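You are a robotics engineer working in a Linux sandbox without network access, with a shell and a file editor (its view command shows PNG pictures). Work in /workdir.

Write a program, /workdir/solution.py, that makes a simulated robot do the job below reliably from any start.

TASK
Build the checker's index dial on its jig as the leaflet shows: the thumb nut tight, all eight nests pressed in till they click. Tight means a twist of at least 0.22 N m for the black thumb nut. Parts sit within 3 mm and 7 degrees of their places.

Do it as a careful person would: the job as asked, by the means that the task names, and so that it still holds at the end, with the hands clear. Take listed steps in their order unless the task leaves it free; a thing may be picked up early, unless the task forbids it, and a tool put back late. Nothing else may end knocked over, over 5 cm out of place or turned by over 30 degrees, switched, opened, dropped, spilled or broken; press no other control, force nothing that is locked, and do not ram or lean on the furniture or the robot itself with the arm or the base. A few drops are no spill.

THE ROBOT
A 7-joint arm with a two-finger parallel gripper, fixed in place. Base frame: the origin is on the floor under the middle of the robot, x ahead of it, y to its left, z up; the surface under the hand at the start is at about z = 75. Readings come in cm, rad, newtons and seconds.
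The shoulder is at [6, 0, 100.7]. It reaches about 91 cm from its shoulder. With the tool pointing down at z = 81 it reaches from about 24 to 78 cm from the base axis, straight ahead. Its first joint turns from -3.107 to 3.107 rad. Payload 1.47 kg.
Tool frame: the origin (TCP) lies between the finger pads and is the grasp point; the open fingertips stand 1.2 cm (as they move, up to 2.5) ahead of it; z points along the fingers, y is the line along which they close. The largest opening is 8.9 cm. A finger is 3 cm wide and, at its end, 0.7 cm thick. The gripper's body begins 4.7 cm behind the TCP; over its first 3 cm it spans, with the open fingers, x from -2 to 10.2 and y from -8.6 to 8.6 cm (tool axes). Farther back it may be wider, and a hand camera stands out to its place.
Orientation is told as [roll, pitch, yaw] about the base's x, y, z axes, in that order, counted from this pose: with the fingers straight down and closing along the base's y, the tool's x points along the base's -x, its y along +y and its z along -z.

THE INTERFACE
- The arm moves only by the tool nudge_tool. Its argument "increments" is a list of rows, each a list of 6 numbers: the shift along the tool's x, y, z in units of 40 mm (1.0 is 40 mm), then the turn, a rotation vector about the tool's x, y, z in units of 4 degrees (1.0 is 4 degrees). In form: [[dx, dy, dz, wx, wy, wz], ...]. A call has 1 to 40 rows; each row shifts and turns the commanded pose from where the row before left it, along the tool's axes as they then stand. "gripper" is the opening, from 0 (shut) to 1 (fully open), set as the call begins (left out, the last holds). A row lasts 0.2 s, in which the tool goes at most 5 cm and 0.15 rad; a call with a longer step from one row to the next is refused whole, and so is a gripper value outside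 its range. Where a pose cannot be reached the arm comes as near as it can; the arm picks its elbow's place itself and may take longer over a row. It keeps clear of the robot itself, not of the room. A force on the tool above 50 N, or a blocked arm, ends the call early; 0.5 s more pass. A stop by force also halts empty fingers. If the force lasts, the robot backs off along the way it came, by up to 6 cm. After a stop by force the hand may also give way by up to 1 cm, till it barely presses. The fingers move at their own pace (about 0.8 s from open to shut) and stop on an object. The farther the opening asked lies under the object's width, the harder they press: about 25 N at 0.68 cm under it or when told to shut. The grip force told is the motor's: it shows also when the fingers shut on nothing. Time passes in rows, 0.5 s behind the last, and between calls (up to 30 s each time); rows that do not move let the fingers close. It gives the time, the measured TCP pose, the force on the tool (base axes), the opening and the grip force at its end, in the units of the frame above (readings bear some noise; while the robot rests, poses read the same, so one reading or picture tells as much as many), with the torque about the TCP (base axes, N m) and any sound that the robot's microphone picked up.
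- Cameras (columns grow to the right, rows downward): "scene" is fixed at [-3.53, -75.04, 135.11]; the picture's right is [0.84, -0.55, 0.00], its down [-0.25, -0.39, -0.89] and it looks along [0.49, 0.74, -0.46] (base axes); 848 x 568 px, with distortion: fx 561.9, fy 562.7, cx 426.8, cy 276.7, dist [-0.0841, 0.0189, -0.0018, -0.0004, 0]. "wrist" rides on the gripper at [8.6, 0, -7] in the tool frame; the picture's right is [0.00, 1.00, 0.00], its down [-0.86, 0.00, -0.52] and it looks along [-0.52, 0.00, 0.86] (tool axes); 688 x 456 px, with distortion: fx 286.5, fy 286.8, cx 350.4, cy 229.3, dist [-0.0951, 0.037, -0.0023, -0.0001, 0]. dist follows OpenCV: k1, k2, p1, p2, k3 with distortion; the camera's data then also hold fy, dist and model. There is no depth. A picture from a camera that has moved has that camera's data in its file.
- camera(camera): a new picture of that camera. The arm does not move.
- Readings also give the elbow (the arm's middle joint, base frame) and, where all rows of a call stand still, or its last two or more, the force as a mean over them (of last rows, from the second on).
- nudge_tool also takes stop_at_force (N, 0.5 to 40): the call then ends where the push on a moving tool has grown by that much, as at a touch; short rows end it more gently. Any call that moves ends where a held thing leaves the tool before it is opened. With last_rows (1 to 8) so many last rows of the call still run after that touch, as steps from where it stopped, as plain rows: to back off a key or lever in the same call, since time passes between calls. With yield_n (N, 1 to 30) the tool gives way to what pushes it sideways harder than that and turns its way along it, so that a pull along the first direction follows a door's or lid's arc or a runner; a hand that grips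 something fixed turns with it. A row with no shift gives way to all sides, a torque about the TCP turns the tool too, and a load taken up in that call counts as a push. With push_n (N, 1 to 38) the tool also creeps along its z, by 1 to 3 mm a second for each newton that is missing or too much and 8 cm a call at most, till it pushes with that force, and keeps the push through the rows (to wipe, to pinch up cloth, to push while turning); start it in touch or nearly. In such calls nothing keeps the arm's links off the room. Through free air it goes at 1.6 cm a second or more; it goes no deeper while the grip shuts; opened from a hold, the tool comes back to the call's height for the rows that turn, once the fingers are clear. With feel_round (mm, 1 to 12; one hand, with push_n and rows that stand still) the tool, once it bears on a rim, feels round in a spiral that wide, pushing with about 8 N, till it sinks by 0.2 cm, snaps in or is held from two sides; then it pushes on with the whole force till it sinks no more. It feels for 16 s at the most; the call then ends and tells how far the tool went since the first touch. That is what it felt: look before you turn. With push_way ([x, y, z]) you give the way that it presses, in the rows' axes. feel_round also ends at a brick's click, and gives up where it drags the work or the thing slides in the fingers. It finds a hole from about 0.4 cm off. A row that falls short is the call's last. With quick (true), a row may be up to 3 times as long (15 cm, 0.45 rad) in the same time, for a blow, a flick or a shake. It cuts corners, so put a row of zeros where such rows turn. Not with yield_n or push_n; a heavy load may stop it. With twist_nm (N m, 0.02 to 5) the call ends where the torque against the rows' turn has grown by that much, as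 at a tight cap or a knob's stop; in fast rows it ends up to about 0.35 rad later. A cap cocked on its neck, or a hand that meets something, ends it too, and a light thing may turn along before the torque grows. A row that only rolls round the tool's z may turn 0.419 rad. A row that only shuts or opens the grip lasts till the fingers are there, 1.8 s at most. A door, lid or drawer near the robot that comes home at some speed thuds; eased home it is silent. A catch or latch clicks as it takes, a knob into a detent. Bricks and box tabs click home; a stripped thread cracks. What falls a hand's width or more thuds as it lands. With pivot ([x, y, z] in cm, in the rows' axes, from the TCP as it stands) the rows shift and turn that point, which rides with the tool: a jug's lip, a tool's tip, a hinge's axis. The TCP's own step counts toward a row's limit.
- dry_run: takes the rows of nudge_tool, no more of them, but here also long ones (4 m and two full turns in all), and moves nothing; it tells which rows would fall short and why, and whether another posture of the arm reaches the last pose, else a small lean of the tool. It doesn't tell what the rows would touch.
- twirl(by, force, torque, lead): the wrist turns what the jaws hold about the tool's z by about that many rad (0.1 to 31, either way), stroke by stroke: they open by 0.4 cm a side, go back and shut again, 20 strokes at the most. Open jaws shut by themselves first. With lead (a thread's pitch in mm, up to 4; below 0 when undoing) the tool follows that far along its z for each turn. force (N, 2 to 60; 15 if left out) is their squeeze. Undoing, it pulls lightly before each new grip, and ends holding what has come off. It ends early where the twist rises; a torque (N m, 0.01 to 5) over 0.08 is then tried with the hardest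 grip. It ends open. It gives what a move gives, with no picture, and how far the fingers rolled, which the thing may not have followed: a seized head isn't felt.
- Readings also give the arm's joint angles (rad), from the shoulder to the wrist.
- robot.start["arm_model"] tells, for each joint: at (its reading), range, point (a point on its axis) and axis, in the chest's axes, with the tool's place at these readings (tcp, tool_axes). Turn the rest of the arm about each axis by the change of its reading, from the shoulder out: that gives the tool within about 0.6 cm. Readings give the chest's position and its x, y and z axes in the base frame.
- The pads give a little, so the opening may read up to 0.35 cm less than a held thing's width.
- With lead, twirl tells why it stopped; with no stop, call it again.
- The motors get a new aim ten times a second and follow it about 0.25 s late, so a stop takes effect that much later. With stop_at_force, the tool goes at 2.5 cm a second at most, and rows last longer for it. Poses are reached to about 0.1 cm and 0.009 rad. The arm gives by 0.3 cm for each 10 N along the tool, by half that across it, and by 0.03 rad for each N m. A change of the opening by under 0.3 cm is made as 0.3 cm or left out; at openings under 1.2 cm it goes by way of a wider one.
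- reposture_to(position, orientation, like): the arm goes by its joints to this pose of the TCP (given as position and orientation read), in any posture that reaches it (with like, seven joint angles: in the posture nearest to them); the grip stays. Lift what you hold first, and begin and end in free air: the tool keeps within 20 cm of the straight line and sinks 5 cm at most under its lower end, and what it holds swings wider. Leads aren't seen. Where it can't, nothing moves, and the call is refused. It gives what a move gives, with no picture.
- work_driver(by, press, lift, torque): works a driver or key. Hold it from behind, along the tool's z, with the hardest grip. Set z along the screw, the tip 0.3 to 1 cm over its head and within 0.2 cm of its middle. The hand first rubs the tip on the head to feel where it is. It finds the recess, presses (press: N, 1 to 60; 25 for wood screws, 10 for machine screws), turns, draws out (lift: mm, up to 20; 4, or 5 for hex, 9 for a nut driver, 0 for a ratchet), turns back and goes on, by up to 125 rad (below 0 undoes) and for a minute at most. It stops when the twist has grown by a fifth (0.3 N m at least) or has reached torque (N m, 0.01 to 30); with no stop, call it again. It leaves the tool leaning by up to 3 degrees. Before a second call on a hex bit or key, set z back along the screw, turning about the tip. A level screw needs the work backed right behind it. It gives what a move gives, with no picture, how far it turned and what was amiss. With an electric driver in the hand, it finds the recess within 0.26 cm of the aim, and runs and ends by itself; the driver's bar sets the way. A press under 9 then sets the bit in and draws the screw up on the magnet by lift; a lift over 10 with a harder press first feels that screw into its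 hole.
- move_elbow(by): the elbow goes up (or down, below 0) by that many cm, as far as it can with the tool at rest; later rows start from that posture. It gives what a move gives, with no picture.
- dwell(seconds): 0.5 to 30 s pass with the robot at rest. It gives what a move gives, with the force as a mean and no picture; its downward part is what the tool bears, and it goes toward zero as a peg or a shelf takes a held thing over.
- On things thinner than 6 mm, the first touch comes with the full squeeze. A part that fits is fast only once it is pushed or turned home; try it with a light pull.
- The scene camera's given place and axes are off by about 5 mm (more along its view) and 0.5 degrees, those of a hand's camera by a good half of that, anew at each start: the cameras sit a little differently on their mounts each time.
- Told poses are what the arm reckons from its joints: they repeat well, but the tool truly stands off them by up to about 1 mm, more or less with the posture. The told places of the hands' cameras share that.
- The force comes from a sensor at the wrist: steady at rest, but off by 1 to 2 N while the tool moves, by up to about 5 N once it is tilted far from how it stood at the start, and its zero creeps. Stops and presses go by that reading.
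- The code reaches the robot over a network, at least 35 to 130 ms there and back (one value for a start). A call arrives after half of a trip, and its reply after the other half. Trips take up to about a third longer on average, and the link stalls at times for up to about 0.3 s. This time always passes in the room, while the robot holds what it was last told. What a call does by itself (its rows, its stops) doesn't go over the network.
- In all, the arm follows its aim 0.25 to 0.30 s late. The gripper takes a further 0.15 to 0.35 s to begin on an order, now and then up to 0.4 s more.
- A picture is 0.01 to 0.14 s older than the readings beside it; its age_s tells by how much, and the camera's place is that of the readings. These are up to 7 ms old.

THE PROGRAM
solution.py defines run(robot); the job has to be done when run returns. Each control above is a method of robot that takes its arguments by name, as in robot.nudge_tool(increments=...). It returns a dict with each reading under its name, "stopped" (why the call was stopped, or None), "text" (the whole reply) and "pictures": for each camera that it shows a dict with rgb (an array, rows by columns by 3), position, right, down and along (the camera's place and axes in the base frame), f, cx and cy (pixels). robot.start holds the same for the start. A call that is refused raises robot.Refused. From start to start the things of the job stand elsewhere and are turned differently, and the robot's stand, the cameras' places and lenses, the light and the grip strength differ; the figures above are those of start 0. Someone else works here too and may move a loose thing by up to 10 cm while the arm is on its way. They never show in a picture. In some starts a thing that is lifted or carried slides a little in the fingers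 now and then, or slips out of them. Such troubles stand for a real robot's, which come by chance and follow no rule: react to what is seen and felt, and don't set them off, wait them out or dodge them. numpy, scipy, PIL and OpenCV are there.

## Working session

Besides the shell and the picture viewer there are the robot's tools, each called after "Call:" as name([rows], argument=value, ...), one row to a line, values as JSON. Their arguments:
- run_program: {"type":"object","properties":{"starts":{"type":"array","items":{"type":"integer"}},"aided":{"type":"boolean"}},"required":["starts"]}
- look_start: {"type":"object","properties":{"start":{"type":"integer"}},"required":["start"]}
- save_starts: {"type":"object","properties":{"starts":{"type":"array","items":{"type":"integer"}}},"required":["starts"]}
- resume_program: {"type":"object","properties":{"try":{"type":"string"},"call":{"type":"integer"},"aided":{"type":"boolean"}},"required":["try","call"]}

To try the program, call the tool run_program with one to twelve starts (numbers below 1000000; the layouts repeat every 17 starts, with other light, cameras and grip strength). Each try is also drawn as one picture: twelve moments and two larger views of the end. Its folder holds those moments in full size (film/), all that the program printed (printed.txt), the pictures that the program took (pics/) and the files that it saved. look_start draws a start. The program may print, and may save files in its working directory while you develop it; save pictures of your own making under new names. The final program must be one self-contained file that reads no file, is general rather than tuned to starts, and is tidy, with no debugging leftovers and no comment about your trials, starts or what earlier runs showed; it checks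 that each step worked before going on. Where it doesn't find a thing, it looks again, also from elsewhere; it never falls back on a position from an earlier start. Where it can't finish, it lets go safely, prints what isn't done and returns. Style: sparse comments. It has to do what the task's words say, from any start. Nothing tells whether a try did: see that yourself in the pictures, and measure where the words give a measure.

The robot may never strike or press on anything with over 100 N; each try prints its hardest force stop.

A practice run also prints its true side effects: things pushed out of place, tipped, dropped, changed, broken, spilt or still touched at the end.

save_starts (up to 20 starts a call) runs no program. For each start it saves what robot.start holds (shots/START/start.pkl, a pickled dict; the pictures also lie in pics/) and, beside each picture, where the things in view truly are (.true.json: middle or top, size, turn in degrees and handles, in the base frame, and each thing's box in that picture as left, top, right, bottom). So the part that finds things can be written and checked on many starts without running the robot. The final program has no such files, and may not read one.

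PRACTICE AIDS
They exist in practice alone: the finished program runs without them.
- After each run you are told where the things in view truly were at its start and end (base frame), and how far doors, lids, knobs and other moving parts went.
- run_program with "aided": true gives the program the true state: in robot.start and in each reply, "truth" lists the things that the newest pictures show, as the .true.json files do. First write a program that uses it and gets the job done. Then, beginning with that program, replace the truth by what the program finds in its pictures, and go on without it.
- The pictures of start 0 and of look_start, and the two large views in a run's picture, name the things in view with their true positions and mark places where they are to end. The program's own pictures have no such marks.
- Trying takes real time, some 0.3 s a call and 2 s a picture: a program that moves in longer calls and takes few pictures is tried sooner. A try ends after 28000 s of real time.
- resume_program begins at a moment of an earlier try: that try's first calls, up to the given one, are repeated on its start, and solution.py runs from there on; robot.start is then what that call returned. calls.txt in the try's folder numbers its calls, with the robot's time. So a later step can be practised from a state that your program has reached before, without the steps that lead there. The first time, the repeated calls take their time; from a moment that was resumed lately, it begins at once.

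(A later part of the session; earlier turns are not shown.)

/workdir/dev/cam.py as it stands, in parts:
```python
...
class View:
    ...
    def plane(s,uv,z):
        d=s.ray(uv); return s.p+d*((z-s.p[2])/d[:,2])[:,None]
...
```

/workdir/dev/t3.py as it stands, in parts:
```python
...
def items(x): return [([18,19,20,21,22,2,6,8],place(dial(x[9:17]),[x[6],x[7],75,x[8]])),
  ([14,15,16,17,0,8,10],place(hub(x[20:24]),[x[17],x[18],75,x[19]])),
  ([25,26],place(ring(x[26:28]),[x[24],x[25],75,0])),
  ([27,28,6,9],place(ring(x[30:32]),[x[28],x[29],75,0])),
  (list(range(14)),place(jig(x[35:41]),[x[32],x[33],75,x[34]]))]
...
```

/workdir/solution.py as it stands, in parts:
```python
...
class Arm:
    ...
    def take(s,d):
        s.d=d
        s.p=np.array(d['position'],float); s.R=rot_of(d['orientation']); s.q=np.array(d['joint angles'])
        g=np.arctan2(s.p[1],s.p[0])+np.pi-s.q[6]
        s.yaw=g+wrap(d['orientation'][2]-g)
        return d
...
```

```bash
cd /workdir; mkdir -p dev/src
cat > dev/src/a_geometry.py <<'E'
"""Builds the index dial on its jig. Lengths are in cm, angles in rad, poses are 4 x 4 in the base frame."""
from dataclasses import dataclass
from functools import lru_cache

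import cv2
import numpy as np
from scipy.optimize import least_squares
from scipy.spatial.transform import Rotation

BENCH = 75.0
FULL_OPENING = 8.9
UP = np.array([0.0, 0.0, 1.0])
FINGERS_DOWN = np.diag([-1.0, 1.0, -1.0])
rad = np.radians
inv = np.linalg.inv
norm = np.linalg.norm


class Trouble(Exception):
    """A step went wrong in a way that a new attempt may mend."""


class GiveUp(Exception):
    """The job cannot be finished."""


# ---------------------------------------------------------------- geometry

def wrap(angle, period=2 * np.pi):
    return (angle + period / 2) % period - period / 2


def pose(x=0.0, y=0.0, z=0.0, yaw=0.0, pitch=0.0, roll=0.0):
    T = np.eye(4)
    T[:3, :3] = Rotation.from_euler('xyz', [roll, pitch, yaw]).as_matrix()
    T[:3, 3] = x, y, z
    return T


def yaw_of(T):
    return np.arctan2(T[1, 0], T[0, 0])


def tilt_of(T):
    return np.arccos(np.clip(T[2, 2], -1, 1))


def apply(T, points):
    return np.asarray(points, float) @ T[:3, :3].T + T[:3, 3]


def raised(T, height):
    return pose(z=height) @ T


def nudged(T, step, axes):
    """T shifted and turned about its own origin, along the given axes."""
    out = T.copy()
    out[:3, 3] += axes @ step[:3]
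    out[:3, :3] = Rotation.from_rotvec(axes @ step[3:]).as_matrix() @ T[:3, :3]
    return out


def distance(A, B):
    return norm(A[:3, 3] - B[:3, 3])


@dataclass
class Solid:
    """A box whose upright edges may be rounded, down to a cylinder."""
    T: np.ndarray
    half: np.ndarray
    radius: float = 0.0

    def at(self, T):
        return Solid(T @ self.T, self.half, self.radius)

    def grown(self, margin):
        return Solid(self.T, self.half + margin, self.radius + margin)

    def local(self, points):
        return (points - self.T[:3, 3]) @ self.T[:3, :3]

    def gap(self, points):
        q = np.abs(self.local(points)) - self.half
        side = q[..., :2] + self.radius
        side = norm(np.maximum(side, 0), axis=-1) + np.minimum(side.max(-1), 0) - self.radius
        return np.hypot(np.maximum(side, 0), np.maximum(q[..., 2], 0)) + np.minimum(np.maximum(side, q[..., 2]), 0)

    def hides(self, eye, points):
        start = self.local(eye)
        way = self.local(points) - start + 1e-9
        a, b = (-self.half - start) / way, (self.half - start) / way
        enter, leave = np.minimum(a, b).max(-1), np.maximum(a, b).min(-1)
        return (enter < leave) & (enter < 1) & (leave > 0)

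    def skin(self, spacing):
        axes = [np.linspace(-h, h, int(np.ceil(2 * h / spacing)) + 1) for h in self.half]
        grid = np.stack(np.meshgrid(*axes), -1).reshape(-1, 3)
        grid = grid[np.isclose(np.abs(grid), self.half).any(1)]
        core = np.clip(grid[:, :2], self.radius - self.half[:2], self.half[:2] - self.radius)
        rim = grid[:, :2] - core
        grid[:, :2] = core + rim * np.minimum(1, self.radius / (norm(rim, axis=1, keepdims=True) + 1e-9))
        return apply(self.T, grid)


def box(x0, x1, y0, y1, z0, z1, radius=0.0):
    low, high = np.array([x0, y0, z0], float), np.array([x1, y1, z1], float)
    return Solid(pose(*(low + high) / 2), np.abs(high - low) / 2, radius)


def cylinder(r, z0, z1, x=0.0, y=0.0):
    return box(x - r, x + r, y - r, y + r, z0, z1, r)


# An outline is an array of rows: a point, the level normal that points out of the part, and
# a flag for edges at the foot of a wall, which show only where the wall faces the camera.

def circle(r, z, x=0.0, y=0.0, n=36, hole=False, foot=False):
    a = (np.arange(n) + 0.5) * 2 * np.pi / n
    out = np.c_[np.cos(a), np.sin(a), np.zeros(n)]
    return np.c_[out * r + [x, y, z], -out if hole else out, np.full(n, foot)]


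def lines(corners, z, spacing=0.35, foot=False):
    """Edges from corner to corner, with the part on their left."""
    rows = []
    for a, b in zip(np.array(corners[:-1], float), np.array(corners[1:], float)):
        length = norm(b - a)
        way = (b - a) / length
        for t in np.linspace(0.15, length - 0.15, max(2, round(length / spacing))):
            rows.append([*(a + t * way), z, way[1], -way[0], 0, foot])
    return np.array(rows)


def rectangle(x0, x1, y0, y1, z, spacing=0.35, hole=False):
    corners = [(x0, y0), (x1, y0), (x1, y1), (x0, y1), (x0, y0)]
    return lines(corners[::-1] if hole else corners, z, spacing)


E
cat > dev/src/b_things.py <<'E'
# ---------------------------------------------------------------- the things of the job

BRIGHT, RED, NOT_GREEN = (0.6, 0.2, 0.2), (1.0, 0.0, 0.0), (1.0, -1.0, 0.0)


@dataclass(eq=False)
class Kind:
    name: str
    outline: np.ndarray
    level: float                # height of the face that is searched for
    channel: tuple              # mix of colours in which that face stands out
    solids: tuple = ()
    period: float = 0.0         # turn after which it looks the same; 0 if round
    colour: str = ''
    width: float = 0.0          # across the grip
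    band: tuple = (0.0, 0.0)    # heights between which the fingers may hold it


POST, DOWEL_CIRCLE, NEST_CIRCLE = 11.0, 1.9, 6.4
NEST_PLACES = [(NEST_CIRCLE * np.cos(a), NEST_CIRCLE * np.sin(a)) for a in rad(22.5 + 45 * np.arange(8))]
BLADE = pose(yaw=rad(205))

JIG = Kind('jig', np.vstack([rectangle(-5.93, 13.45, -4.95, 4.95, 1.18, 0.6), circle(2.46, 2.0, n=48)]), 1.18, BRIGHT,
           (box(-6, 13.5, -5, 5, 0, 1.5), cylinder(2.5, 0, 2), box(-0.7, 0.7, -1, 1, 0, 5.2), cylinder(0.6, 0, 9.5),
            cylinder(1.2, 0, 7.8, POST), box(POST - 0.7, POST + 0.7, -0.7, 0.7, 0, 10)), 2 * np.pi)
LEAFLET = Kind('leaflet', lines([(-21, 1.5), (-21, 0), (21, 0), (21, 1.5)], 0.3, 0.5), 0.3, RED,
               (box(-21.5, 21.5, 0, 1, 0, 30).at(pose(roll=rad(-27))), box(-21.5, 21.5, 0.2, 19.5, 0, 1),
                box(-21.5, 21.5, 9, 19.5, 0, 18)), 2 * np.pi)
MAST = Kind('mast', np.vstack([lines([(-8, 5.6), (-8, 0), (-6, 0)], 0.2), lines([(-6, 0), (6, 0)], 0.2),
                               lines([(6, 0), (8, 0), (8, 2)], 0.2)]), 0.2, RED,
            (box(-6, 6, -0.1, 6.1, 0, 16.5), box(-8, 8, 0, 6, 0, 0.7), cylinder(1.4, 0, 90, 0, 3)), 2 * np.pi)
BLOCK = Kind('dowel block', rectangle(-4.2, 4.2, -1.98, 1.98, 2.0), 2.0, RED,
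             (box(-4.2, 4.2, -2, 2, 0, 2),), np.pi, 'warm')

THRUST_RING = Kind('thrust ring', np.vstack([circle(2.68, 1, n=48), circle(1.3, 1, n=28, hole=True),
                                             circle(2.68, 0, foot=True)]), 1.0, RED,
                   (cylinder(2.7, 0, 1),), 0, 'warm', 5.4, (0.2, 1.0))
HUB = Kind('hub', np.vstack([circle(2.78, 2.4, n=48), rectangle(-0.8, 0.8, -1.1, 1.1, 2.4, 0.25, hole=True),
                             *[circle(0.5, 2.4, x, n=12, hole=True) for x in (-DOWEL_CIRCLE, DOWEL_CIRCLE)],
                             circle(2.78, 0, foot=True)]), 2.4, BRIGHT,
           (cylinder(2.8, 0, 2.4),), np.pi, 'pale', 5.6, (0.7, 2.4))
DOWEL = Kind('dowel', np.vstack([circle(0.32, 3.8, n=16), circle(0.37, 0.05, n=16, foot=True)]), 3.8, BRIGHT,
             (cylinder(0.4, 0, 3.8),), 0, '', 0.8, (2.3, 3.8))
DIAL = Kind('dial', np.vstack([circle(8.5, 0.78, n=72), *[circle(1.0, 0.78, *p, n=14, hole=True) for p in NEST_PLACES],
                               circle(0.66, 2.16, n=16, hole=True),
                               *[circle(0.46, 2.16, x, n=16, hole=True) for x in (-DOWEL_CIRCLE, DOWEL_CIRCLE)]]),
            0.78, BRIGHT, (cylinder(8.5, 0, 0.8), cylinder(2.7, 0, 2.2)), np.pi, 'pale', 5.4, (1.0, 2.2))
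CLAMP_RING = Kind('clamp ring', np.vstack([circle(2.26, 1, n=48), circle(0.73, 1, n=24, hole=True),
                                           circle(2.26, 0, foot=True)]), 1.0, BRIGHT,
                  (cylinder(2.3, 0, 1),), 0, 'pale', 4.6, (0.2, 1.0))
NUT = Kind('thumb nut', np.vstack([circle(2.06, 2.2, n=48), circle(0.55, 2.2, n=16, hole=True),
                                   circle(2.06, 0, foot=True)]), 2.2, NOT_GREEN,
           (cylinder(2.1, 0, 2.2),), 0, 'dark', 4.2, (0.5, 2.2))
NEST = Kind('nest', np.vstack([circle(1.28, 2), circle(0.56, 2, n=12, hole=True), circle(1.28, 0.8, n=24, foot=True)]),
            2.0, RED, (cylinder(1.3, 0.8, 2), cylinder(0.95, 0, 0.8)), 0, 'red', 2.6, (1.05, 2.0))
BLADE_CORNERS = apply(BLADE, [(1.7, -0.25, 0), (7.4, -0.25, 0), (7.4, 0.25, 0), (1.7, 0.25, 0)])[:, :2]
GATE = Kind('gate', np.vstack([lines([(-1.3, -1.3), (1.3, -1.3), (1.3, 1.3), (-1.3, 1.3), (-1.3, -0.2)], 2, 0.25),
                               rectangle(-0.85, 0.85, -0.85, 0.85, 2, 0.3, hole=True), lines(BLADE_CORNERS, 2)]),
            2.0, RED, (box(-1.3, 1.3, -1.3, 1.3, 0, 2), box(1, 7.4, -0.25, 0.25, 0, 2).at(BLADE)),
            2 * np.pi, 'warm', 2.6, (0.4, 2.0))


def fingertip(opening):
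    """How far the fingertips stand ahead of the TCP."""
    return np.sqrt(5.5 ** 2 - (opening / 2 - 0.9) ** 2) - 2.96


@lru_cache(maxsize=None)
def hand_solids(opening):
    y, tip = opening / 2, fingertip(opening)
    solids = [box(-2.3, 2.3, -5, 5, -8, -4.7, 1.5), box(-3.4, 3.4, -5.5, 5.5, -13, -8, 2.5)]
    for side in (-1, 1):
        for half, thick, far, near in ((1.5, 0.8, 0, 2), (1.5, 1.3, 2, 4), (1.4, 3.2, 4, 6), (1.2, 4.2, 6, 9)):
            solids.append(box(-half, half, side * y, side * (y + thick), tip - near, tip - far))
    return solids


@lru_cache(maxsize=None)
def hand_points(opening):
    others = [box(-5.6, -2.5, -1.6, 1.6, -12.8, -8.3), box(7.2, 11, -1.8, 1.8, -9.3, -5.3), box(3, 7.2, -1, 1, -13, -9),
              cylinder(4.0, -20, -13), box(-1.3, 1.3, -5.8, 5.8, -18, -15.3), cylinder(4.6, -30, -20)]
    return np.vstack([s.skin(0.8 if min(s.half) < 0.7 else 1.6) for s in hand_solids(opening) + others])


E
cat > dev/src/c_vision.py <<'E'
# ---------------------------------------------------------------- vision

class View:
    """A picture of the wrist camera, with the hand's pose when it was taken."""

    def __init__(self, picture, tool, opening):
        self.rgb = cv2.GaussianBlur(picture['rgb'].astype(np.float32), (0, 0), 0.7)
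        self.focal = np.array([picture['f'], picture['fy']])
        self.centre = np.array([picture['cx'], picture['cy']])
        self.dist = picture['dist']
        self.told = pose(*picture['position'])
        axes = np.array([picture['right'], picture['down'], picture['along']], float).T
        self.told[:3, :3] = Rotation.from_matrix(axes).as_matrix()
        self.T = self.told
        self.tool = tool
        self.screens = [s.grown(0.06).at(tool) for s in hand_solids(round(opening, 1))]

    def mount(self, error, offset=(0, 0, 0)):
        self.T = pose(*offset) @ nudged(self.told, error, self.told[:3, :3])

    def project(self, points):
        q = (points - self.T[:3, 3]) @ self.T[:3, :3]
        x, y = np.moveaxis(q[..., :2] / np.maximum(q[..., 2:], 0.5), -1, 0)
        k1, k2, p1, p2, k3 = self.dist
        r2 = x * x + y * y
        gain = 1 + r2 * (k1 + r2 * (k2 + r2 * k3))
        bent = [x * gain + 2 * p1 * x * y + p2 * (r2 + 2 * x * x), y * gain + p1 * (r2 + 2 * y * y) + 2 * p2 * x * y]
        return np.stack(bent, -1) * self.focal + self.centre

    def sees(self, points, screens=()):
        eye, pixels = self.T[:3, 3], self.project(points)
        shown = ((pixels > 5) & (pixels < np.array(self.rgb.shape[1::-1]) - 6)).all(-1)
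        shown &= (points - eye) @ self.T[:3, 2] > 0.5 * norm(points - eye, axis=-1)
        for solid in [*self.screens, *screens]:
            shown[shown] = ~solid.hides(eye, points[shown])
        return shown

    def sample(self, pixels):
        return cv2.remap(self.rgb, pixels.astype(np.float32), None, cv2.INTER_CUBIC)

    def edges(self, outline, T, reach, screens=()):
        """Looks across each visible point of the outline for the strongest edge within reach pixels."""
        points, out = apply(T, outline[:, :3]), outline[:, 3:6] @ T[:3, :3].T
        sight = self.T[:3, 3] - points
        facing = (sight * out).sum(1) > 0.3 * norm(sight, axis=1)
        shown = np.flatnonzero(self.sees(points, screens) & (facing | (outline[:, 6] == 0)))
        if not len(shown):
            return shown, np.zeros((0, 2)), np.zeros((0, 2)), np.zeros(0, bool)
        points, pixels = points[shown], self.project(points[shown])
        along = self.project(points + 0.01 * np.cross(T[:3, 2], out[shown])) - pixels
        across = along[:, ::-1] * [1, -1] / (norm(along, axis=1, keepdims=True) + 1e-12)
        steps = np.arange(-reach - 1, reach + 1.01, 0.25)
        profile = self.sample(pixels[:, None] + across[:, None] * steps[:, None])
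        slope, steps = norm(profile[:, 4:] - profile[:, :-4], axis=2), steps[3:-3]
        before, here, after = slope[:, :-2], slope[:, 1:-1], slope[:, 2:]
        peaks = np.where((here >= before) & (here > after), here, 0)
        best = np.arange(len(shown)), np.argmax(np.sqrt(peaks) * np.exp(-0.5 * (steps / reach) ** 2), axis=1)
        bend = np.minimum(before[best] - 2 * here[best] + after[best], -1e-6)
        shift = steps[best[1]] + 0.25 * np.clip(0.5 * (before[best] - after[best]) / bend, -1, 1)
        floor = np.maximum(4.0, 0.04 * profile.mean((1, 2)))
        return shown, pixels + across * shift[:, None], across, peaks[best] > floor


def misfit(views, found, outline, T):
    return [((v.project(apply(T, outline[shown, :3])) - at) * across).sum(1)[good]
            for v, (shown, at, across, good) in zip(views, found)]


def fit(views, kind, guess, spread, reaches=(5, 3, 2), screens=(), axes=np.eye(3)):
    """Fits the outline to the edges. Gives the pose and the share of its visible points that lie on an edge.

    spread tells how far each of the six freedoms may be expected to stray from the guess."""
    spread = np.array(spread, float)
    free = np.eye(6)[:, spread > 0] * spread[spread > 0]
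    x = np.zeros(free.shape[1])
    for reach in reaches:
        found = [v.edges(kind.outline, nudged(guess, free @ x, axes), reach, screens) for v in views]

        def residuals(x):
            return np.concatenate(misfit(views, found, kind.outline, nudged(guess, free @ x, axes)) + [0.5 * x])
        x = least_squares(residuals, x, loss='cauchy', f_scale=max(0.5, reach / 4), max_nfev=12).x
    T = nudged(guess, free @ x, axes)
    visible = sum(len(f[0]) for f in found)
    close = sum((np.abs(r) < 1).sum() for r in misfit(views, found, kind.outline, T))
    return T, close / max(visible, 0.4 * len(kind.outline))


def calibrate(views, jig):
    """Finds the camera's mounting error together with the jig's pose, from views of it from several sides."""
    spread = np.array([0.5, 0.5, 0.8, 0.008, 0.008, 0.008, 1, 1, 0.1])
    # The told camera places are tied to the told TCP by a lever and a small constant offset.
    lever = np.vstack([np.c_[v.told[:3, :3], np.eye(3)[:, :2]] for v in views])
    apart = np.concatenate([v.tool[:3, 3] - v.told[:3, 3] for v in views])
    offset = np.r_[np.linalg.lstsq(lever, apart, rcond=None)[0][3:], 0]

    def settle(x):
        for v in views:
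            v.mount(x[:6] * spread[:6], offset)
        return pose(*x[6:8], 0) @ jig @ pose(yaw=x[8] * spread[8])
    x = np.zeros(9)
    for reach in (14, 10, 7, 4, 3, 2, 2):
        T = settle(x)
        found = [v.edges(JIG.outline, T, reach) for v in views]
        x = least_squares(lambda x: np.concatenate(misfit(views, found, JIG.outline, settle(x)) + [0.5 * x]),
                          x, loss='cauchy', f_scale=max(0.4, reach / 4), max_nfev=15).x
    T = settle(x)
    shares = [(np.abs(r) < 1).sum() / max(len(f[0]), 1) for r, f in zip(misfit(views, found, JIG.outline, T), found)]
    return (x[:6] * spread[:6], offset), T, min(shares)


def plane_grid(frame, area, z, cell):
    x, y = np.meshgrid(np.arange(area[0], area[1], cell), np.arange(area[2], area[3], cell))
    return apply(frame, np.stack([x, y, np.full_like(x, z)], -1))


def search(views, kind, frame, area, screens=(), yaws=None, count=4, cell=0.2):
    """Matches the kind's outline all over an area of the frame's plane. Gives the best (score, pose) pairs."""
    grid = plane_grid(frame, area, kind.level, cell)
    slopes, weights = np.zeros(grid.shape[:2] + (2,), np.float32), np.full(grid.shape[:2], 1e-9, np.float32)
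    for v in views:
        flat = cv2.GaussianBlur(v.sample(v.project(grid)) @ np.float32(kind.channel), (0, 0), 0.8)
        slope = np.dstack([cv2.Sobel(flat, -1, 1, 0), cv2.Sobel(flat, -1, 0, 1)]) / 8
        weight = v.sees(grid, screens) * (30 / norm(grid - v.T[:3, 3], axis=-1)) ** 4
        slopes += slope / (norm(slope, axis=2, keepdims=True) + 3) * weight[..., None]
        weights += weight
    slopes /= weights[..., None]
    outline = kind.outline[(np.abs(kind.outline[:, 2] - kind.level) < 1) & (kind.outline[:, 6] == 0)]
    half = int(norm(outline[:, :2], axis=1).max() / cell) + 1
    if yaws is None:
        yaws = np.arange(0, max(kind.period, 1e-3), min(rad(10), 2.5 / half))
    best, best_yaw = np.zeros_like(weights), np.zeros_like(weights)
    for yaw in yaws:
        turn = pose(yaw=yaw)[:2, :2]
        column, row = (np.round(outline[:, :2] @ turn.T / cell).astype(int) + half).T
        kernel = np.zeros((2 * half + 1, 2 * half + 1, 2), np.float32)
        np.add.at(kernel, (row, column), -outline[:, 3:5] @ turn.T / len(outline))
        score = sum(cv2.filter2D(slopes[..., k], -1, kernel[..., k], borderType=cv2.BORDER_CONSTANT) for k in (0, 1))
        best_yaw[score > best] = yaw
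        best = np.maximum(best, score)
    hits = []
    for _ in range(count):
        _, score, _, (column, row) = cv2.minMaxLoc(best)
        hits.append((score, pose(*grid[row, column, :2], frame[2, 3], yaw_of(frame) + best_yaw[row, column])))
        cv2.circle(best, (column, row), int(1.8 / cell), 0, -1)
    return hits


def face_colour(views, kind, T, screens=()):
    rim = kind.outline[(kind.outline[:, 2] == kind.level) & (kind.outline[:, 6] == 0)]
    points = apply(T, rim[:, :3] - 0.25 * rim[:, 3:6])
    samples = [v.sample(v.project(points)[None])[0][v.sees(points, screens)] for v in views]
    return np.median(np.vstack(samples + [np.zeros((1, 3))]), axis=0)


E
cat > dev/build.sh <<'E'
#!/bin/bash
cd /workdir; cat dev/src/*.py > dev/sol.py; cp dev/sol.py solution.py
[ "$1" = dev ] && cat dev/hook.py >> solution.py
python -m py_compile solution.py
E
chmod +x dev/build.sh; cat dev/src/*.py > dev/sol.py
cat > dev/t10.py <<'E'
import sys,glob,time,pickle,json; sys.path.insert(0,'dev')
from sol import *
np.set_printoptions(precision=2,suppress=True,linewidth=170)
J=pickle.load(open('dev/J.pkl','rb'))
names={THRUST_RING:'bronze',HUB:'hub',DIAL:'index',CLAMP_RING:'clamp',NUT:'nut',GATE:'gate',BLOCK:'dowel',NEST:'nest'}
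res={k:[] for k in names}
for s in range(17):
    L=pickle.load(open(glob.glob(f'runs/00[56]_start{s}/log.pkl')[0],'rb'))
    V=[]
    for c in L[:4]:
        T=np.eye(4); T[:3,:3]=c['R']; T[:3,3]=c['tcp']; V.append(View(c,T,8.87))
    t=time.time()
    h=search(V,JIG,pose(z=BENCH),(10,80,-50,70),cell=.35,count=2)
    m,jig,q=calibrate([v for v in V if v.sees(apply(h[0][1],JIG.outline[:,:3])).mean()>.5],h[0][1])
    for v in V: v.mount(m[0])
    lf=search(V,LEAFLET,jig,(-45,20,3,22),yaws=rad(np.arange(-6,6.1,1)),count=1)[0]; ms=search(V,MAST,jig,(12,45,5,28),yaws=[0],count=1)[0]
    print(s,'jig',round(h[0][0],2),round(h[1][0],2),round(q,2),'leaf',round(lf[0],2),(inv(jig)@lf[1])[:2,3],np.degrees(yaw_of(inv(jig)@lf[1])).round(),'mast',round(ms[0],2),(inv(jig)@ms[1])[:2,3],round(time.time()-t,1))
    scr=[x.at(lf[1]) for x in LEAFLET.solids]+[x.at(ms[1]) for x in MAST.solids]
    tr=[t for c in ('scene','wrist') for t in json.load(open(f'shots/{s}/pics/000_{c}.true.json'))['things']]+[t for c in L for t in c['truth']]
    for k,n in names.items():
        P=np.unique(np.array([t['centre'][:2] for t in tr if n in t['name']]),axis=0)
        if k is BLOCK: P=P.mean(0)[None]
        for sc,T in search(V,k,raised(jig,.3 if k is NEST else 0),(-47,52,-22,32),scr,count=10 if k is NEST else 3):
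            T,q=fit(V,k,T,[.5,.5,0,0,0,.1 if k.period else 0],(3,2),scr); e=norm(P-T[:2,3],axis=1).min()
            res[k].append((s,sc,q,e,*face_colour(V,k,T,scr)))
pickle.dump({k.name:np.array(v) for k,v in res.items()},open('dev/res.pkl','wb'))
for k,r in res.items():
    r=np.array(r); g=r[r[:,3]<1]; b=r[r[:,3]>=1]; b=b[np.argsort(-b[:,1]*b[:,2])]
    print(k.name,'found',len(g),'missing',set(range(17))-set(g[:,0].astype(int)),'err',g[:,3].mean().round(2),g[:,3].max().round(2)); print(g[np.argsort(g[:,1]*g[:,2])][:3]); print(' false',b[:3])
E
time python dev/t10.py
```

```text
0 jig 0.72 0.51 0.96 leaf 0.88 [-12.6  10.8] 0.0 mast 0.82 [28.  13.4] 1.0
1 jig 0.7 0.51 0.92 leaf 0.78 [-9.6 13.6] -0.0 mast 0.85 [28.  13.4] 1.0
2 jig 0.73 0.52 0.91 leaf 0.87 [-15.2  13.4] 0.0 mast 0.81 [28.2 13.4] 1.0
3 jig 0.76 0.55 0.93 leaf 0.89 [-13.   11.8] 2.0 mast 0.82 [28.2 13.4] 1.1
4 jig 0.7 0.53 0.92 leaf 0.73 [-15.   13.4] 0.0 mast 0.77 [28.  13.4] 1.0
5 jig 0.69 0.51 0.92 leaf 0.88 [-15.   13.4] -0.0 mast 0.75 [28.2 13.4] 1.0
6 jig 0.68 0.53 0.92 leaf 0.89 [-14.6  13.2] -0.0 mast 0.84 [28.  13.2] 1.1
7 jig 0.69 0.53 0.85 leaf 0.88 [-15.   13.4] 0.0 mast 0.77 [28.  13.2] 1.1
8 jig 0.72 0.56 0.94 leaf 0.73 [-15.2  13.2] 1.0 mast 0.84 [28.2 13.4] 1.0
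9 jig 0.69 0.51 0.92 leaf 0.88 [-4.2 13. ] 1.0 mast 0.83 [28.  13.4] 1.0
10 jig 0.73 0.48 0.94 leaf 0.89 [-15.   13.4] -0.0 mast 0.84 [28.2 13.4] 0.9
11 jig 0.72 0.55 0.96 leaf 0.88 [-14.  13.] -0.0 mast 0.79 [28.  13.2] 1.0
12 jig 0.72 0.55 0.92 leaf 0.78 [-12.4  12.6] 1.0 mast 0.79 [28.  13.2] 1.0
13 jig 0.74 0.52 0.94 leaf 0.73 [-14.8  13.4] -0.0 mast 0.84 [28.  13.4] 1.0
14 jig 0.75 0.54 0.89 leaf 0.89 [-11.8  12.2] -2.0 mast 0.83 [28.  13.4] 1.1
15 jig 0.72 0.55 0.94 leaf 0.67 [-13.   13.4] -1.0 mast 0.82 [28.  13.2] 1.0
16 jig 0.64 0.48 0.95 leaf 0.87 [-15.2  13.4] -0.0 mast 0.81 [28.2 13.4] 1.0
thrust ring found 16 missing {2} err 0.24 0.82
[[  9.     0.93   0.94   0.2  233.69 225.14 150.88]
 [ 14.     0.91   0.97   0.13 133.28  99.31  49.05]
 [  4.     0.9    0.98   0.39 157.12 133.48  76.44]]
 false [[  2.     0.92   0.94   2.55 171.69 132.27  64.17]
 [  8.     0.76   0.59  28.52 194.47 191.79 184.27]
 [ 11.     0.69   0.6   10.63 210.85 214.   208.9 ]]
hub found 14 missing {2, 13, 7} err 0.22 0.42
[[  5.     0.86   0.86   0.16 179.35 192.41 194.23]
 [ 15.     0.86   0.9    0.42 221.38 210.51 199.56]
 [  9.     0.88   0.89   0.15 156.54 158.29 154.66]]
 false [[  2.     0.91   0.9    1.54 198.87 203.37 206.77]
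 [  7.     0.86   0.87   1.06 172.37 168.39 156.46]
 [  3.     0.66   0.61  18.34 233.23 243.32 237.78]]
dial found 16 missing {2} err 0.22 0.76
[[  7.     0.94   0.79   0.76 246.94 242.   220.9 ]
 [ 15.     0.93   0.8    0.33 249.32 245.8  224.45]
 [  1.     0.94   0.82   0.31 254.2  254.3  252.4 ]]
 false [[  2.     0.94   0.84   1.94 228.24 225.7  212.8 ]
 [ 15.     0.29   0.43  54.84  87.95 118.34 211.95]
 [ 10.     0.28   0.43  48.42  80.52 109.84 165.48]]
clamp ring found 15 missing {2, 15} err 0.24 0.93
[[  7.     0.87   0.79   0.93 143.   141.4  128.76]
 [ 12.     0.88   0.8    0.21 134.96 137.56 133.86]
 [  5.     0.88   0.85   0.17 141.79 154.27 152.44]]
 false [[  2.     0.89   0.84   2.82 122.63 127.25 127.13]
 [  1.     0.79   0.67  11.76  78.43  88.38  85.96]
 [ 15.     0.68   0.73  12.61  60.64  69.23  66.16]]
thumb nut found 2 missing {0, 2, 3, 4, 5, 6, 7, 8, 9, 11, 12, 13, 14, 15, 16} err 0.23 0.33
[[ 1.    0.53  0.95  0.33 84.98 88.77 86.93]
 [10.    0.64  0.93  0.13 74.52 67.77 63.72]]
 false [[ 11.     0.61   0.86  17.41 141.78 145.51 140.25]
 [ 13.     0.61   0.74   9.65 132.33 131.08 123.53]
 [  8.     0.58   0.66   8.27 166.93 167.66 161.85]]/workdir/dev/t10.py:29: RuntimeWarning: Mean of empty slice.
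  print(k.name,'found',len(g),'missing',set(range(17))-set(g[:,0].astype(int)),'err',g[:,3].mean().round(2),g[:,3].max().round(2)); print(g[np.argsort(g[:,1]*g[:,2])][:3]); print(' false',b[:3])
numpy/_core/_methods.py:144: RuntimeWarning: invalid value encountered in scalar divide
  ret = ret.dtype.type(ret / rcount)
Traceback (most recent call last):
  File "/workdir/dev/t10.py", line 29, in <module>
    print(k.name,'found',len(g),'missing',set(range(17))-set(g[:,0].astype(int)),'err',g[:,3].mean().round(2),g[:,3].max().round(2)); print(g[np.argsort(g[:,1]*g[:,2])][:3]); print(' false',b[:3])
                                                                                                              ~~~~~~~~~~^^
ValueError: zero-size array to reduction operation maximum which has no identity

real	2m18.446s
user	2m47.048s
sys	0m4.562s
```

```bash
cd /workdir && ls && ls dev dev/src runs && cat dev/build.sh
```

```text
dev
pics
runs
shots
solution.py
start0
dev:
J.pkl
base.py
build.sh
cam.py
m1.png
m2.png
mont.py
res.pkl
sol.py
src
t1.py
t10.py
t2.py
t3.py
t4.py
t5.py
t6.py
t7.py
t8.py
t9.py
x3.npy

dev/src:
a_geometry.py
b_things.py
c_vision.py

runs:
002_start1
003_start3
004_start3
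005_start0
005_start1
005_start2
005_start3
005_start4
005_start5
005_start6
005_start7
005_start8
006_start10
006_start11
006_start12
006_start13
006_start14
006_start15
006_start16
006_start9
007_start16
#!/bin/bash
cd /workdir; cat dev/src/*.py > dev/sol.py; cp dev/sol.py solution.py
[ "$1" = dev ] && cat dev/hook.py >> solution.py
python -m py_compile solution.py
```

```bash
cd /workdir && cat dev/src/a_geometry.py dev/src/b_things.py
```

```text
"""Builds the index dial on its jig. Lengths are in cm, angles in rad, poses are 4 x 4 in the base frame."""
from dataclasses import dataclass
from functools import lru_cache

import cv2
import numpy as np
from scipy.optimize import least_squares
from scipy.spatial.transform import Rotation

BENCH = 75.0
FULL_OPENING = 8.9
UP = np.array([0.0, 0.0, 1.0])
FINGERS_DOWN = np.diag([-1.0, 1.0, -1.0])
rad = np.radians
inv = np.linalg.inv
norm = np.linalg.norm


class Trouble(Exception):
    """A step went wrong in a way that a new attempt may mend."""


class GiveUp(Exception):
    """The job cannot be finished."""


# ---------------------------------------------------------------- geometry

def wrap(angle, period=2 * np.pi):
    return (angle + period / 2) % period - period / 2


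def pose(x=0.0, y=0.0, z=0.0, yaw=0.0, pitch=0.0, roll=0.0):
    T = np.eye(4)
    T[:3, :3] = Rotation.from_euler('xyz', [roll, pitch, yaw]).as_matrix()
    T[:3, 3] = x, y, z
    return T


def yaw_of(T):
    return np.arctan2(T[1, 0], T[0, 0])


def tilt_of(T):
    return np.arccos(np.clip(T[2, 2], -1, 1))


def apply(T, points):
    return np.asarray(points, float) @ T[:3, :3].T + T[:3, 3]


def raised(T, height):
    return pose(z=height) @ T


def nudged(T, step, axes):
    """T shifted and turned about its own origin, along the given axes."""
    out = T.copy()
    out[:3, 3] += axes @ step[:3]
    out[:3, :3] = Rotation.from_rotvec(axes @ step[3:]).as_matrix() @ T[:3, :3]
    return out


def distance(A, B):
    return norm(A[:3, 3] - B[:3, 3])


@dataclass
class Solid:
    """A box whose upright edges may be rounded, down to a cylinder."""
    T: np.ndarray
    half: np.ndarray
    radius: float = 0.0

    def at(self, T):
        return Solid(T @ self.T, self.half, self.radius)

    def grown(self, margin):
        return Solid(self.T, self.half + margin, self.radius + margin)

    def local(self, points):
        return (points - self.T[:3, 3]) @ self.T[:3, :3]

    def gap(self, points):
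        q = np.abs(self.local(points)) - self.half
        side = q[..., :2] + self.radius
        side = norm(np.maximum(side, 0), axis=-1) + np.minimum(side.max(-1), 0) - self.radius
        return np.hypot(np.maximum(side, 0), np.maximum(q[..., 2], 0)) + np.minimum(np.maximum(side, q[..., 2]), 0)

    def hides(self, eye, points):
        start = self.local(eye)
        way = self.local(points) - start + 1e-9
        a, b = (-self.half - start) / way, (self.half - start) / way
        enter, leave = np.minimum(a, b).max(-1), np.maximum(a, b).min(-1)
        return (enter < leave) & (enter < 1) & (leave > 0)

    def skin(self, spacing):
        axes = [np.linspace(-h, h, int(np.ceil(2 * h / spacing)) + 1) for h in self.half]
        grid = np.stack(np.meshgrid(*axes), -1).reshape(-1, 3)
        grid = grid[np.isclose(np.abs(grid), self.half).any(1)]
        core = np.clip(grid[:, :2], self.radius - self.half[:2], self.half[:2] - self.radius)
        rim = grid[:, :2] - core
        grid[:, :2] = core + rim * np.minimum(1, self.radius / (norm(rim, axis=1, keepdims=True) + 1e-9))
        return apply(self.T, grid)


def box(x0, x1, y0, y1, z0, z1, radius=0.0):
    low, high = np.array([x0, y0, z0], float), np.array([x1, y1, z1], float)
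    return Solid(pose(*(low + high) / 2), np.abs(high - low) / 2, radius)


def cylinder(r, z0, z1, x=0.0, y=0.0):
    return box(x - r, x + r, y - r, y + r, z0, z1, r)


# An outline is an array of rows: a point, the level normal that points out of the part, and
# a flag for edges at the foot of a wall, which show only where the wall faces the camera.

def circle(r, z, x=0.0, y=0.0, n=36, hole=False, foot=False):
    a = (np.arange(n) + 0.5) * 2 * np.pi / n
    out = np.c_[np.cos(a), np.sin(a), np.zeros(n)]
    return np.c_[out * r + [x, y, z], -out if hole else out, np.full(n, foot)]


def lines(corners, z, spacing=0.35, foot=False):
    """Edges from corner to corner, with the part on their left."""
    rows = []
    for a, b in zip(np.array(corners[:-1], float), np.array(corners[1:], float)):
        length = norm(b - a)
        way = (b - a) / length
        for t in np.linspace(0.15, length - 0.15, max(2, round(length / spacing))):
            rows.append([*(a + t * way), z, way[1], -way[0], 0, foot])
    return np.array(rows)


def rectangle(x0, x1, y0, y1, z, spacing=0.35, hole=False):
    corners = [(x0, y0), (x1, y0), (x1, y1), (x0, y1), (x0, y0)]
    return lines(corners[::-1] if hole else corners, z, spacing)


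# ---------------------------------------------------------------- the things of the job

BRIGHT, RED, NOT_GREEN = (0.6, 0.2, 0.2), (1.0, 0.0, 0.0), (1.0, -1.0, 0.0)


@dataclass(eq=False)
class Kind:
    name: str
    outline: np.ndarray
    level: float                # height of the face that is searched for
    channel: tuple              # mix of colours in which that face stands out
    solids: tuple = ()
    period: float = 0.0         # turn after which it looks the same; 0 if round
    colour: str = ''
    width: float = 0.0          # across the grip
    band: tuple = (0.0, 0.0)    # heights between which the fingers may hold it


POST, DOWEL_CIRCLE, NEST_CIRCLE = 11.0, 1.9, 6.4
NEST_PLACES = [(NEST_CIRCLE * np.cos(a), NEST_CIRCLE * np.sin(a)) for a in rad(22.5 + 45 * np.arange(8))]
BLADE = pose(yaw=rad(205))

JIG = Kind('jig', np.vstack([rectangle(-5.93, 13.45, -4.95, 4.95, 1.18, 0.6), circle(2.46, 2.0, n=48)]), 1.18, BRIGHT,
           (box(-6, 13.5, -5, 5, 0, 1.5), cylinder(2.5, 0, 2), box(-0.7, 0.7, -1, 1, 0, 5.2), cylinder(0.6, 0, 9.5),
            cylinder(1.2, 0, 7.8, POST), box(POST - 0.7, POST + 0.7, -0.7, 0.7, 0, 10)), 2 * np.pi)
LEAFLET = Kind('leaflet', lines([(-21, 1.5), (-21, 0), (21, 0), (21, 1.5)], 0.3, 0.5), 0.3, RED,
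               (box(-21.5, 21.5, 0, 1, 0, 30).at(pose(roll=rad(-27))), box(-21.5, 21.5, 0.2, 19.5, 0, 1),
                box(-21.5, 21.5, 9, 19.5, 0, 18)), 2 * np.pi)
MAST = Kind('mast', np.vstack([lines([(-8, 5.6), (-8, 0), (-6, 0)], 0.2), lines([(-6, 0), (6, 0)], 0.2),
                               lines([(6, 0), (8, 0), (8, 2)], 0.2)]), 0.2, RED,
            (box(-6, 6, -0.1, 6.1, 0, 16.5), box(-8, 8, 0, 6, 0, 0.7), cylinder(1.4, 0, 90, 0, 3)), 2 * np.pi)
BLOCK = Kind('dowel block', rectangle(-4.2, 4.2, -1.98, 1.98, 2.0), 2.0, RED,
             (box(-4.2, 4.2, -2, 2, 0, 2),), np.pi, 'warm')

THRUST_RING = Kind('thrust ring', np.vstack([circle(2.68, 1, n=48), circle(1.3, 1, n=28, hole=True),
                                             circle(2.68, 0, foot=True)]), 1.0, RED,
                   (cylinder(2.7, 0, 1),), 0, 'warm', 5.4, (0.2, 1.0))
HUB = Kind('hub', np.vstack([circle(2.78, 2.4, n=48), rectangle(-0.8, 0.8, -1.1, 1.1, 2.4, 0.25, hole=True),
                             *[circle(0.5, 2.4, x, n=12, hole=True) for x in (-DOWEL_CIRCLE, DOWEL_CIRCLE)],
                             circle(2.78, 0, foot=True)]), 2.4, BRIGHT,
           (cylinder(2.8, 0, 2.4),), np.pi, 'pale', 5.6, (0.7, 2.4))
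DOWEL = Kind('dowel', np.vstack([circle(0.32, 3.8, n=16), circle(0.37, 0.05, n=16, foot=True)]), 3.8, BRIGHT,
             (cylinder(0.4, 0, 3.8),), 0, '', 0.8, (2.3, 3.8))
DIAL = Kind('dial', np.vstack([circle(8.5, 0.78, n=72), *[circle(1.0, 0.78, *p, n=14, hole=True) for p in NEST_PLACES],
                               circle(0.66, 2.16, n=16, hole=True),
                               *[circle(0.46, 2.16, x, n=16, hole=True) for x in (-DOWEL_CIRCLE, DOWEL_CIRCLE)]]),
            0.78, BRIGHT, (cylinder(8.5, 0, 0.8), cylinder(2.7, 0, 2.2)), np.pi, 'pale', 5.4, (1.0, 2.2))
CLAMP_RING = Kind('clamp ring', np.vstack([circle(2.26, 1, n=48), circle(0.73, 1, n=24, hole=True),
                                           circle(2.26, 0, foot=True)]), 1.0, BRIGHT,
                  (cylinder(2.3, 0, 1),), 0, 'pale', 4.6, (0.2, 1.0))
NUT = Kind('thumb nut', np.vstack([circle(2.06, 2.2, n=48), circle(0.55, 2.2, n=16, hole=True),
                                   circle(2.06, 0, foot=True)]), 2.2, NOT_GREEN,
           (cylinder(2.1, 0, 2.2),), 0, 'dark', 4.2, (0.5, 2.2))
NEST = Kind('nest', np.vstack([circle(1.28, 2), circle(0.56, 2, n=12, hole=True), circle(1.28, 0.8, n=24, foot=True)]),
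            2.0, RED, (cylinder(1.3, 0.8, 2), cylinder(0.95, 0, 0.8)), 0, 'red', 2.6, (1.05, 2.0))
BLADE_CORNERS = apply(BLADE, [(1.7, -0.25, 0), (7.4, -0.25, 0), (7.4, 0.25, 0), (1.7, 0.25, 0)])[:, :2]
GATE = Kind('gate', np.vstack([lines([(-1.3, -1.3), (1.3, -1.3), (1.3, 1.3), (-1.3, 1.3), (-1.3, -0.2)], 2, 0.25),
                               rectangle(-0.85, 0.85, -0.85, 0.85, 2, 0.3, hole=True), lines(BLADE_CORNERS, 2)]),
            2.0, RED, (box(-1.3, 1.3, -1.3, 1.3, 0, 2), box(1, 7.4, -0.25, 0.25, 0, 2).at(BLADE)),
            2 * np.pi, 'warm', 2.6, (0.4, 2.0))


def fingertip(opening):
    """How far the fingertips stand ahead of the TCP."""
    return np.sqrt(5.5 ** 2 - (opening / 2 - 0.9) ** 2) - 2.96


@lru_cache(maxsize=None)
def hand_solids(opening):
    y, tip = opening / 2, fingertip(opening)
    solids = [box(-2.3, 2.3, -5, 5, -8, -4.7, 1.5), box(-3.4, 3.4, -5.5, 5.5, -13, -8, 2.5)]
    for side in (-1, 1):
        for half, thick, far, near in ((1.5, 0.8, 0, 2), (1.5, 1.3, 2, 4), (1.4, 3.2, 4, 6), (1.2, 4.2, 6, 9)):
            solids.append(box(-half, half, side * y, side * (y + thick), tip - near, tip - far))
    return solids


@lru_cache(maxsize=None)
def hand_points(opening):
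    others = [box(-5.6, -2.5, -1.6, 1.6, -12.8, -8.3), box(7.2, 11, -1.8, 1.8, -9.3, -5.3), box(3, 7.2, -1, 1, -13, -9),
              cylinder(4.0, -20, -13), box(-1.3, 1.3, -5.8, 5.8, -18, -15.3), cylinder(4.6, -30, -20)]
    return np.vstack([s.skin(0.8 if min(s.half) < 0.7 else 1.6) for s in hand_solids(opening) + others])
```

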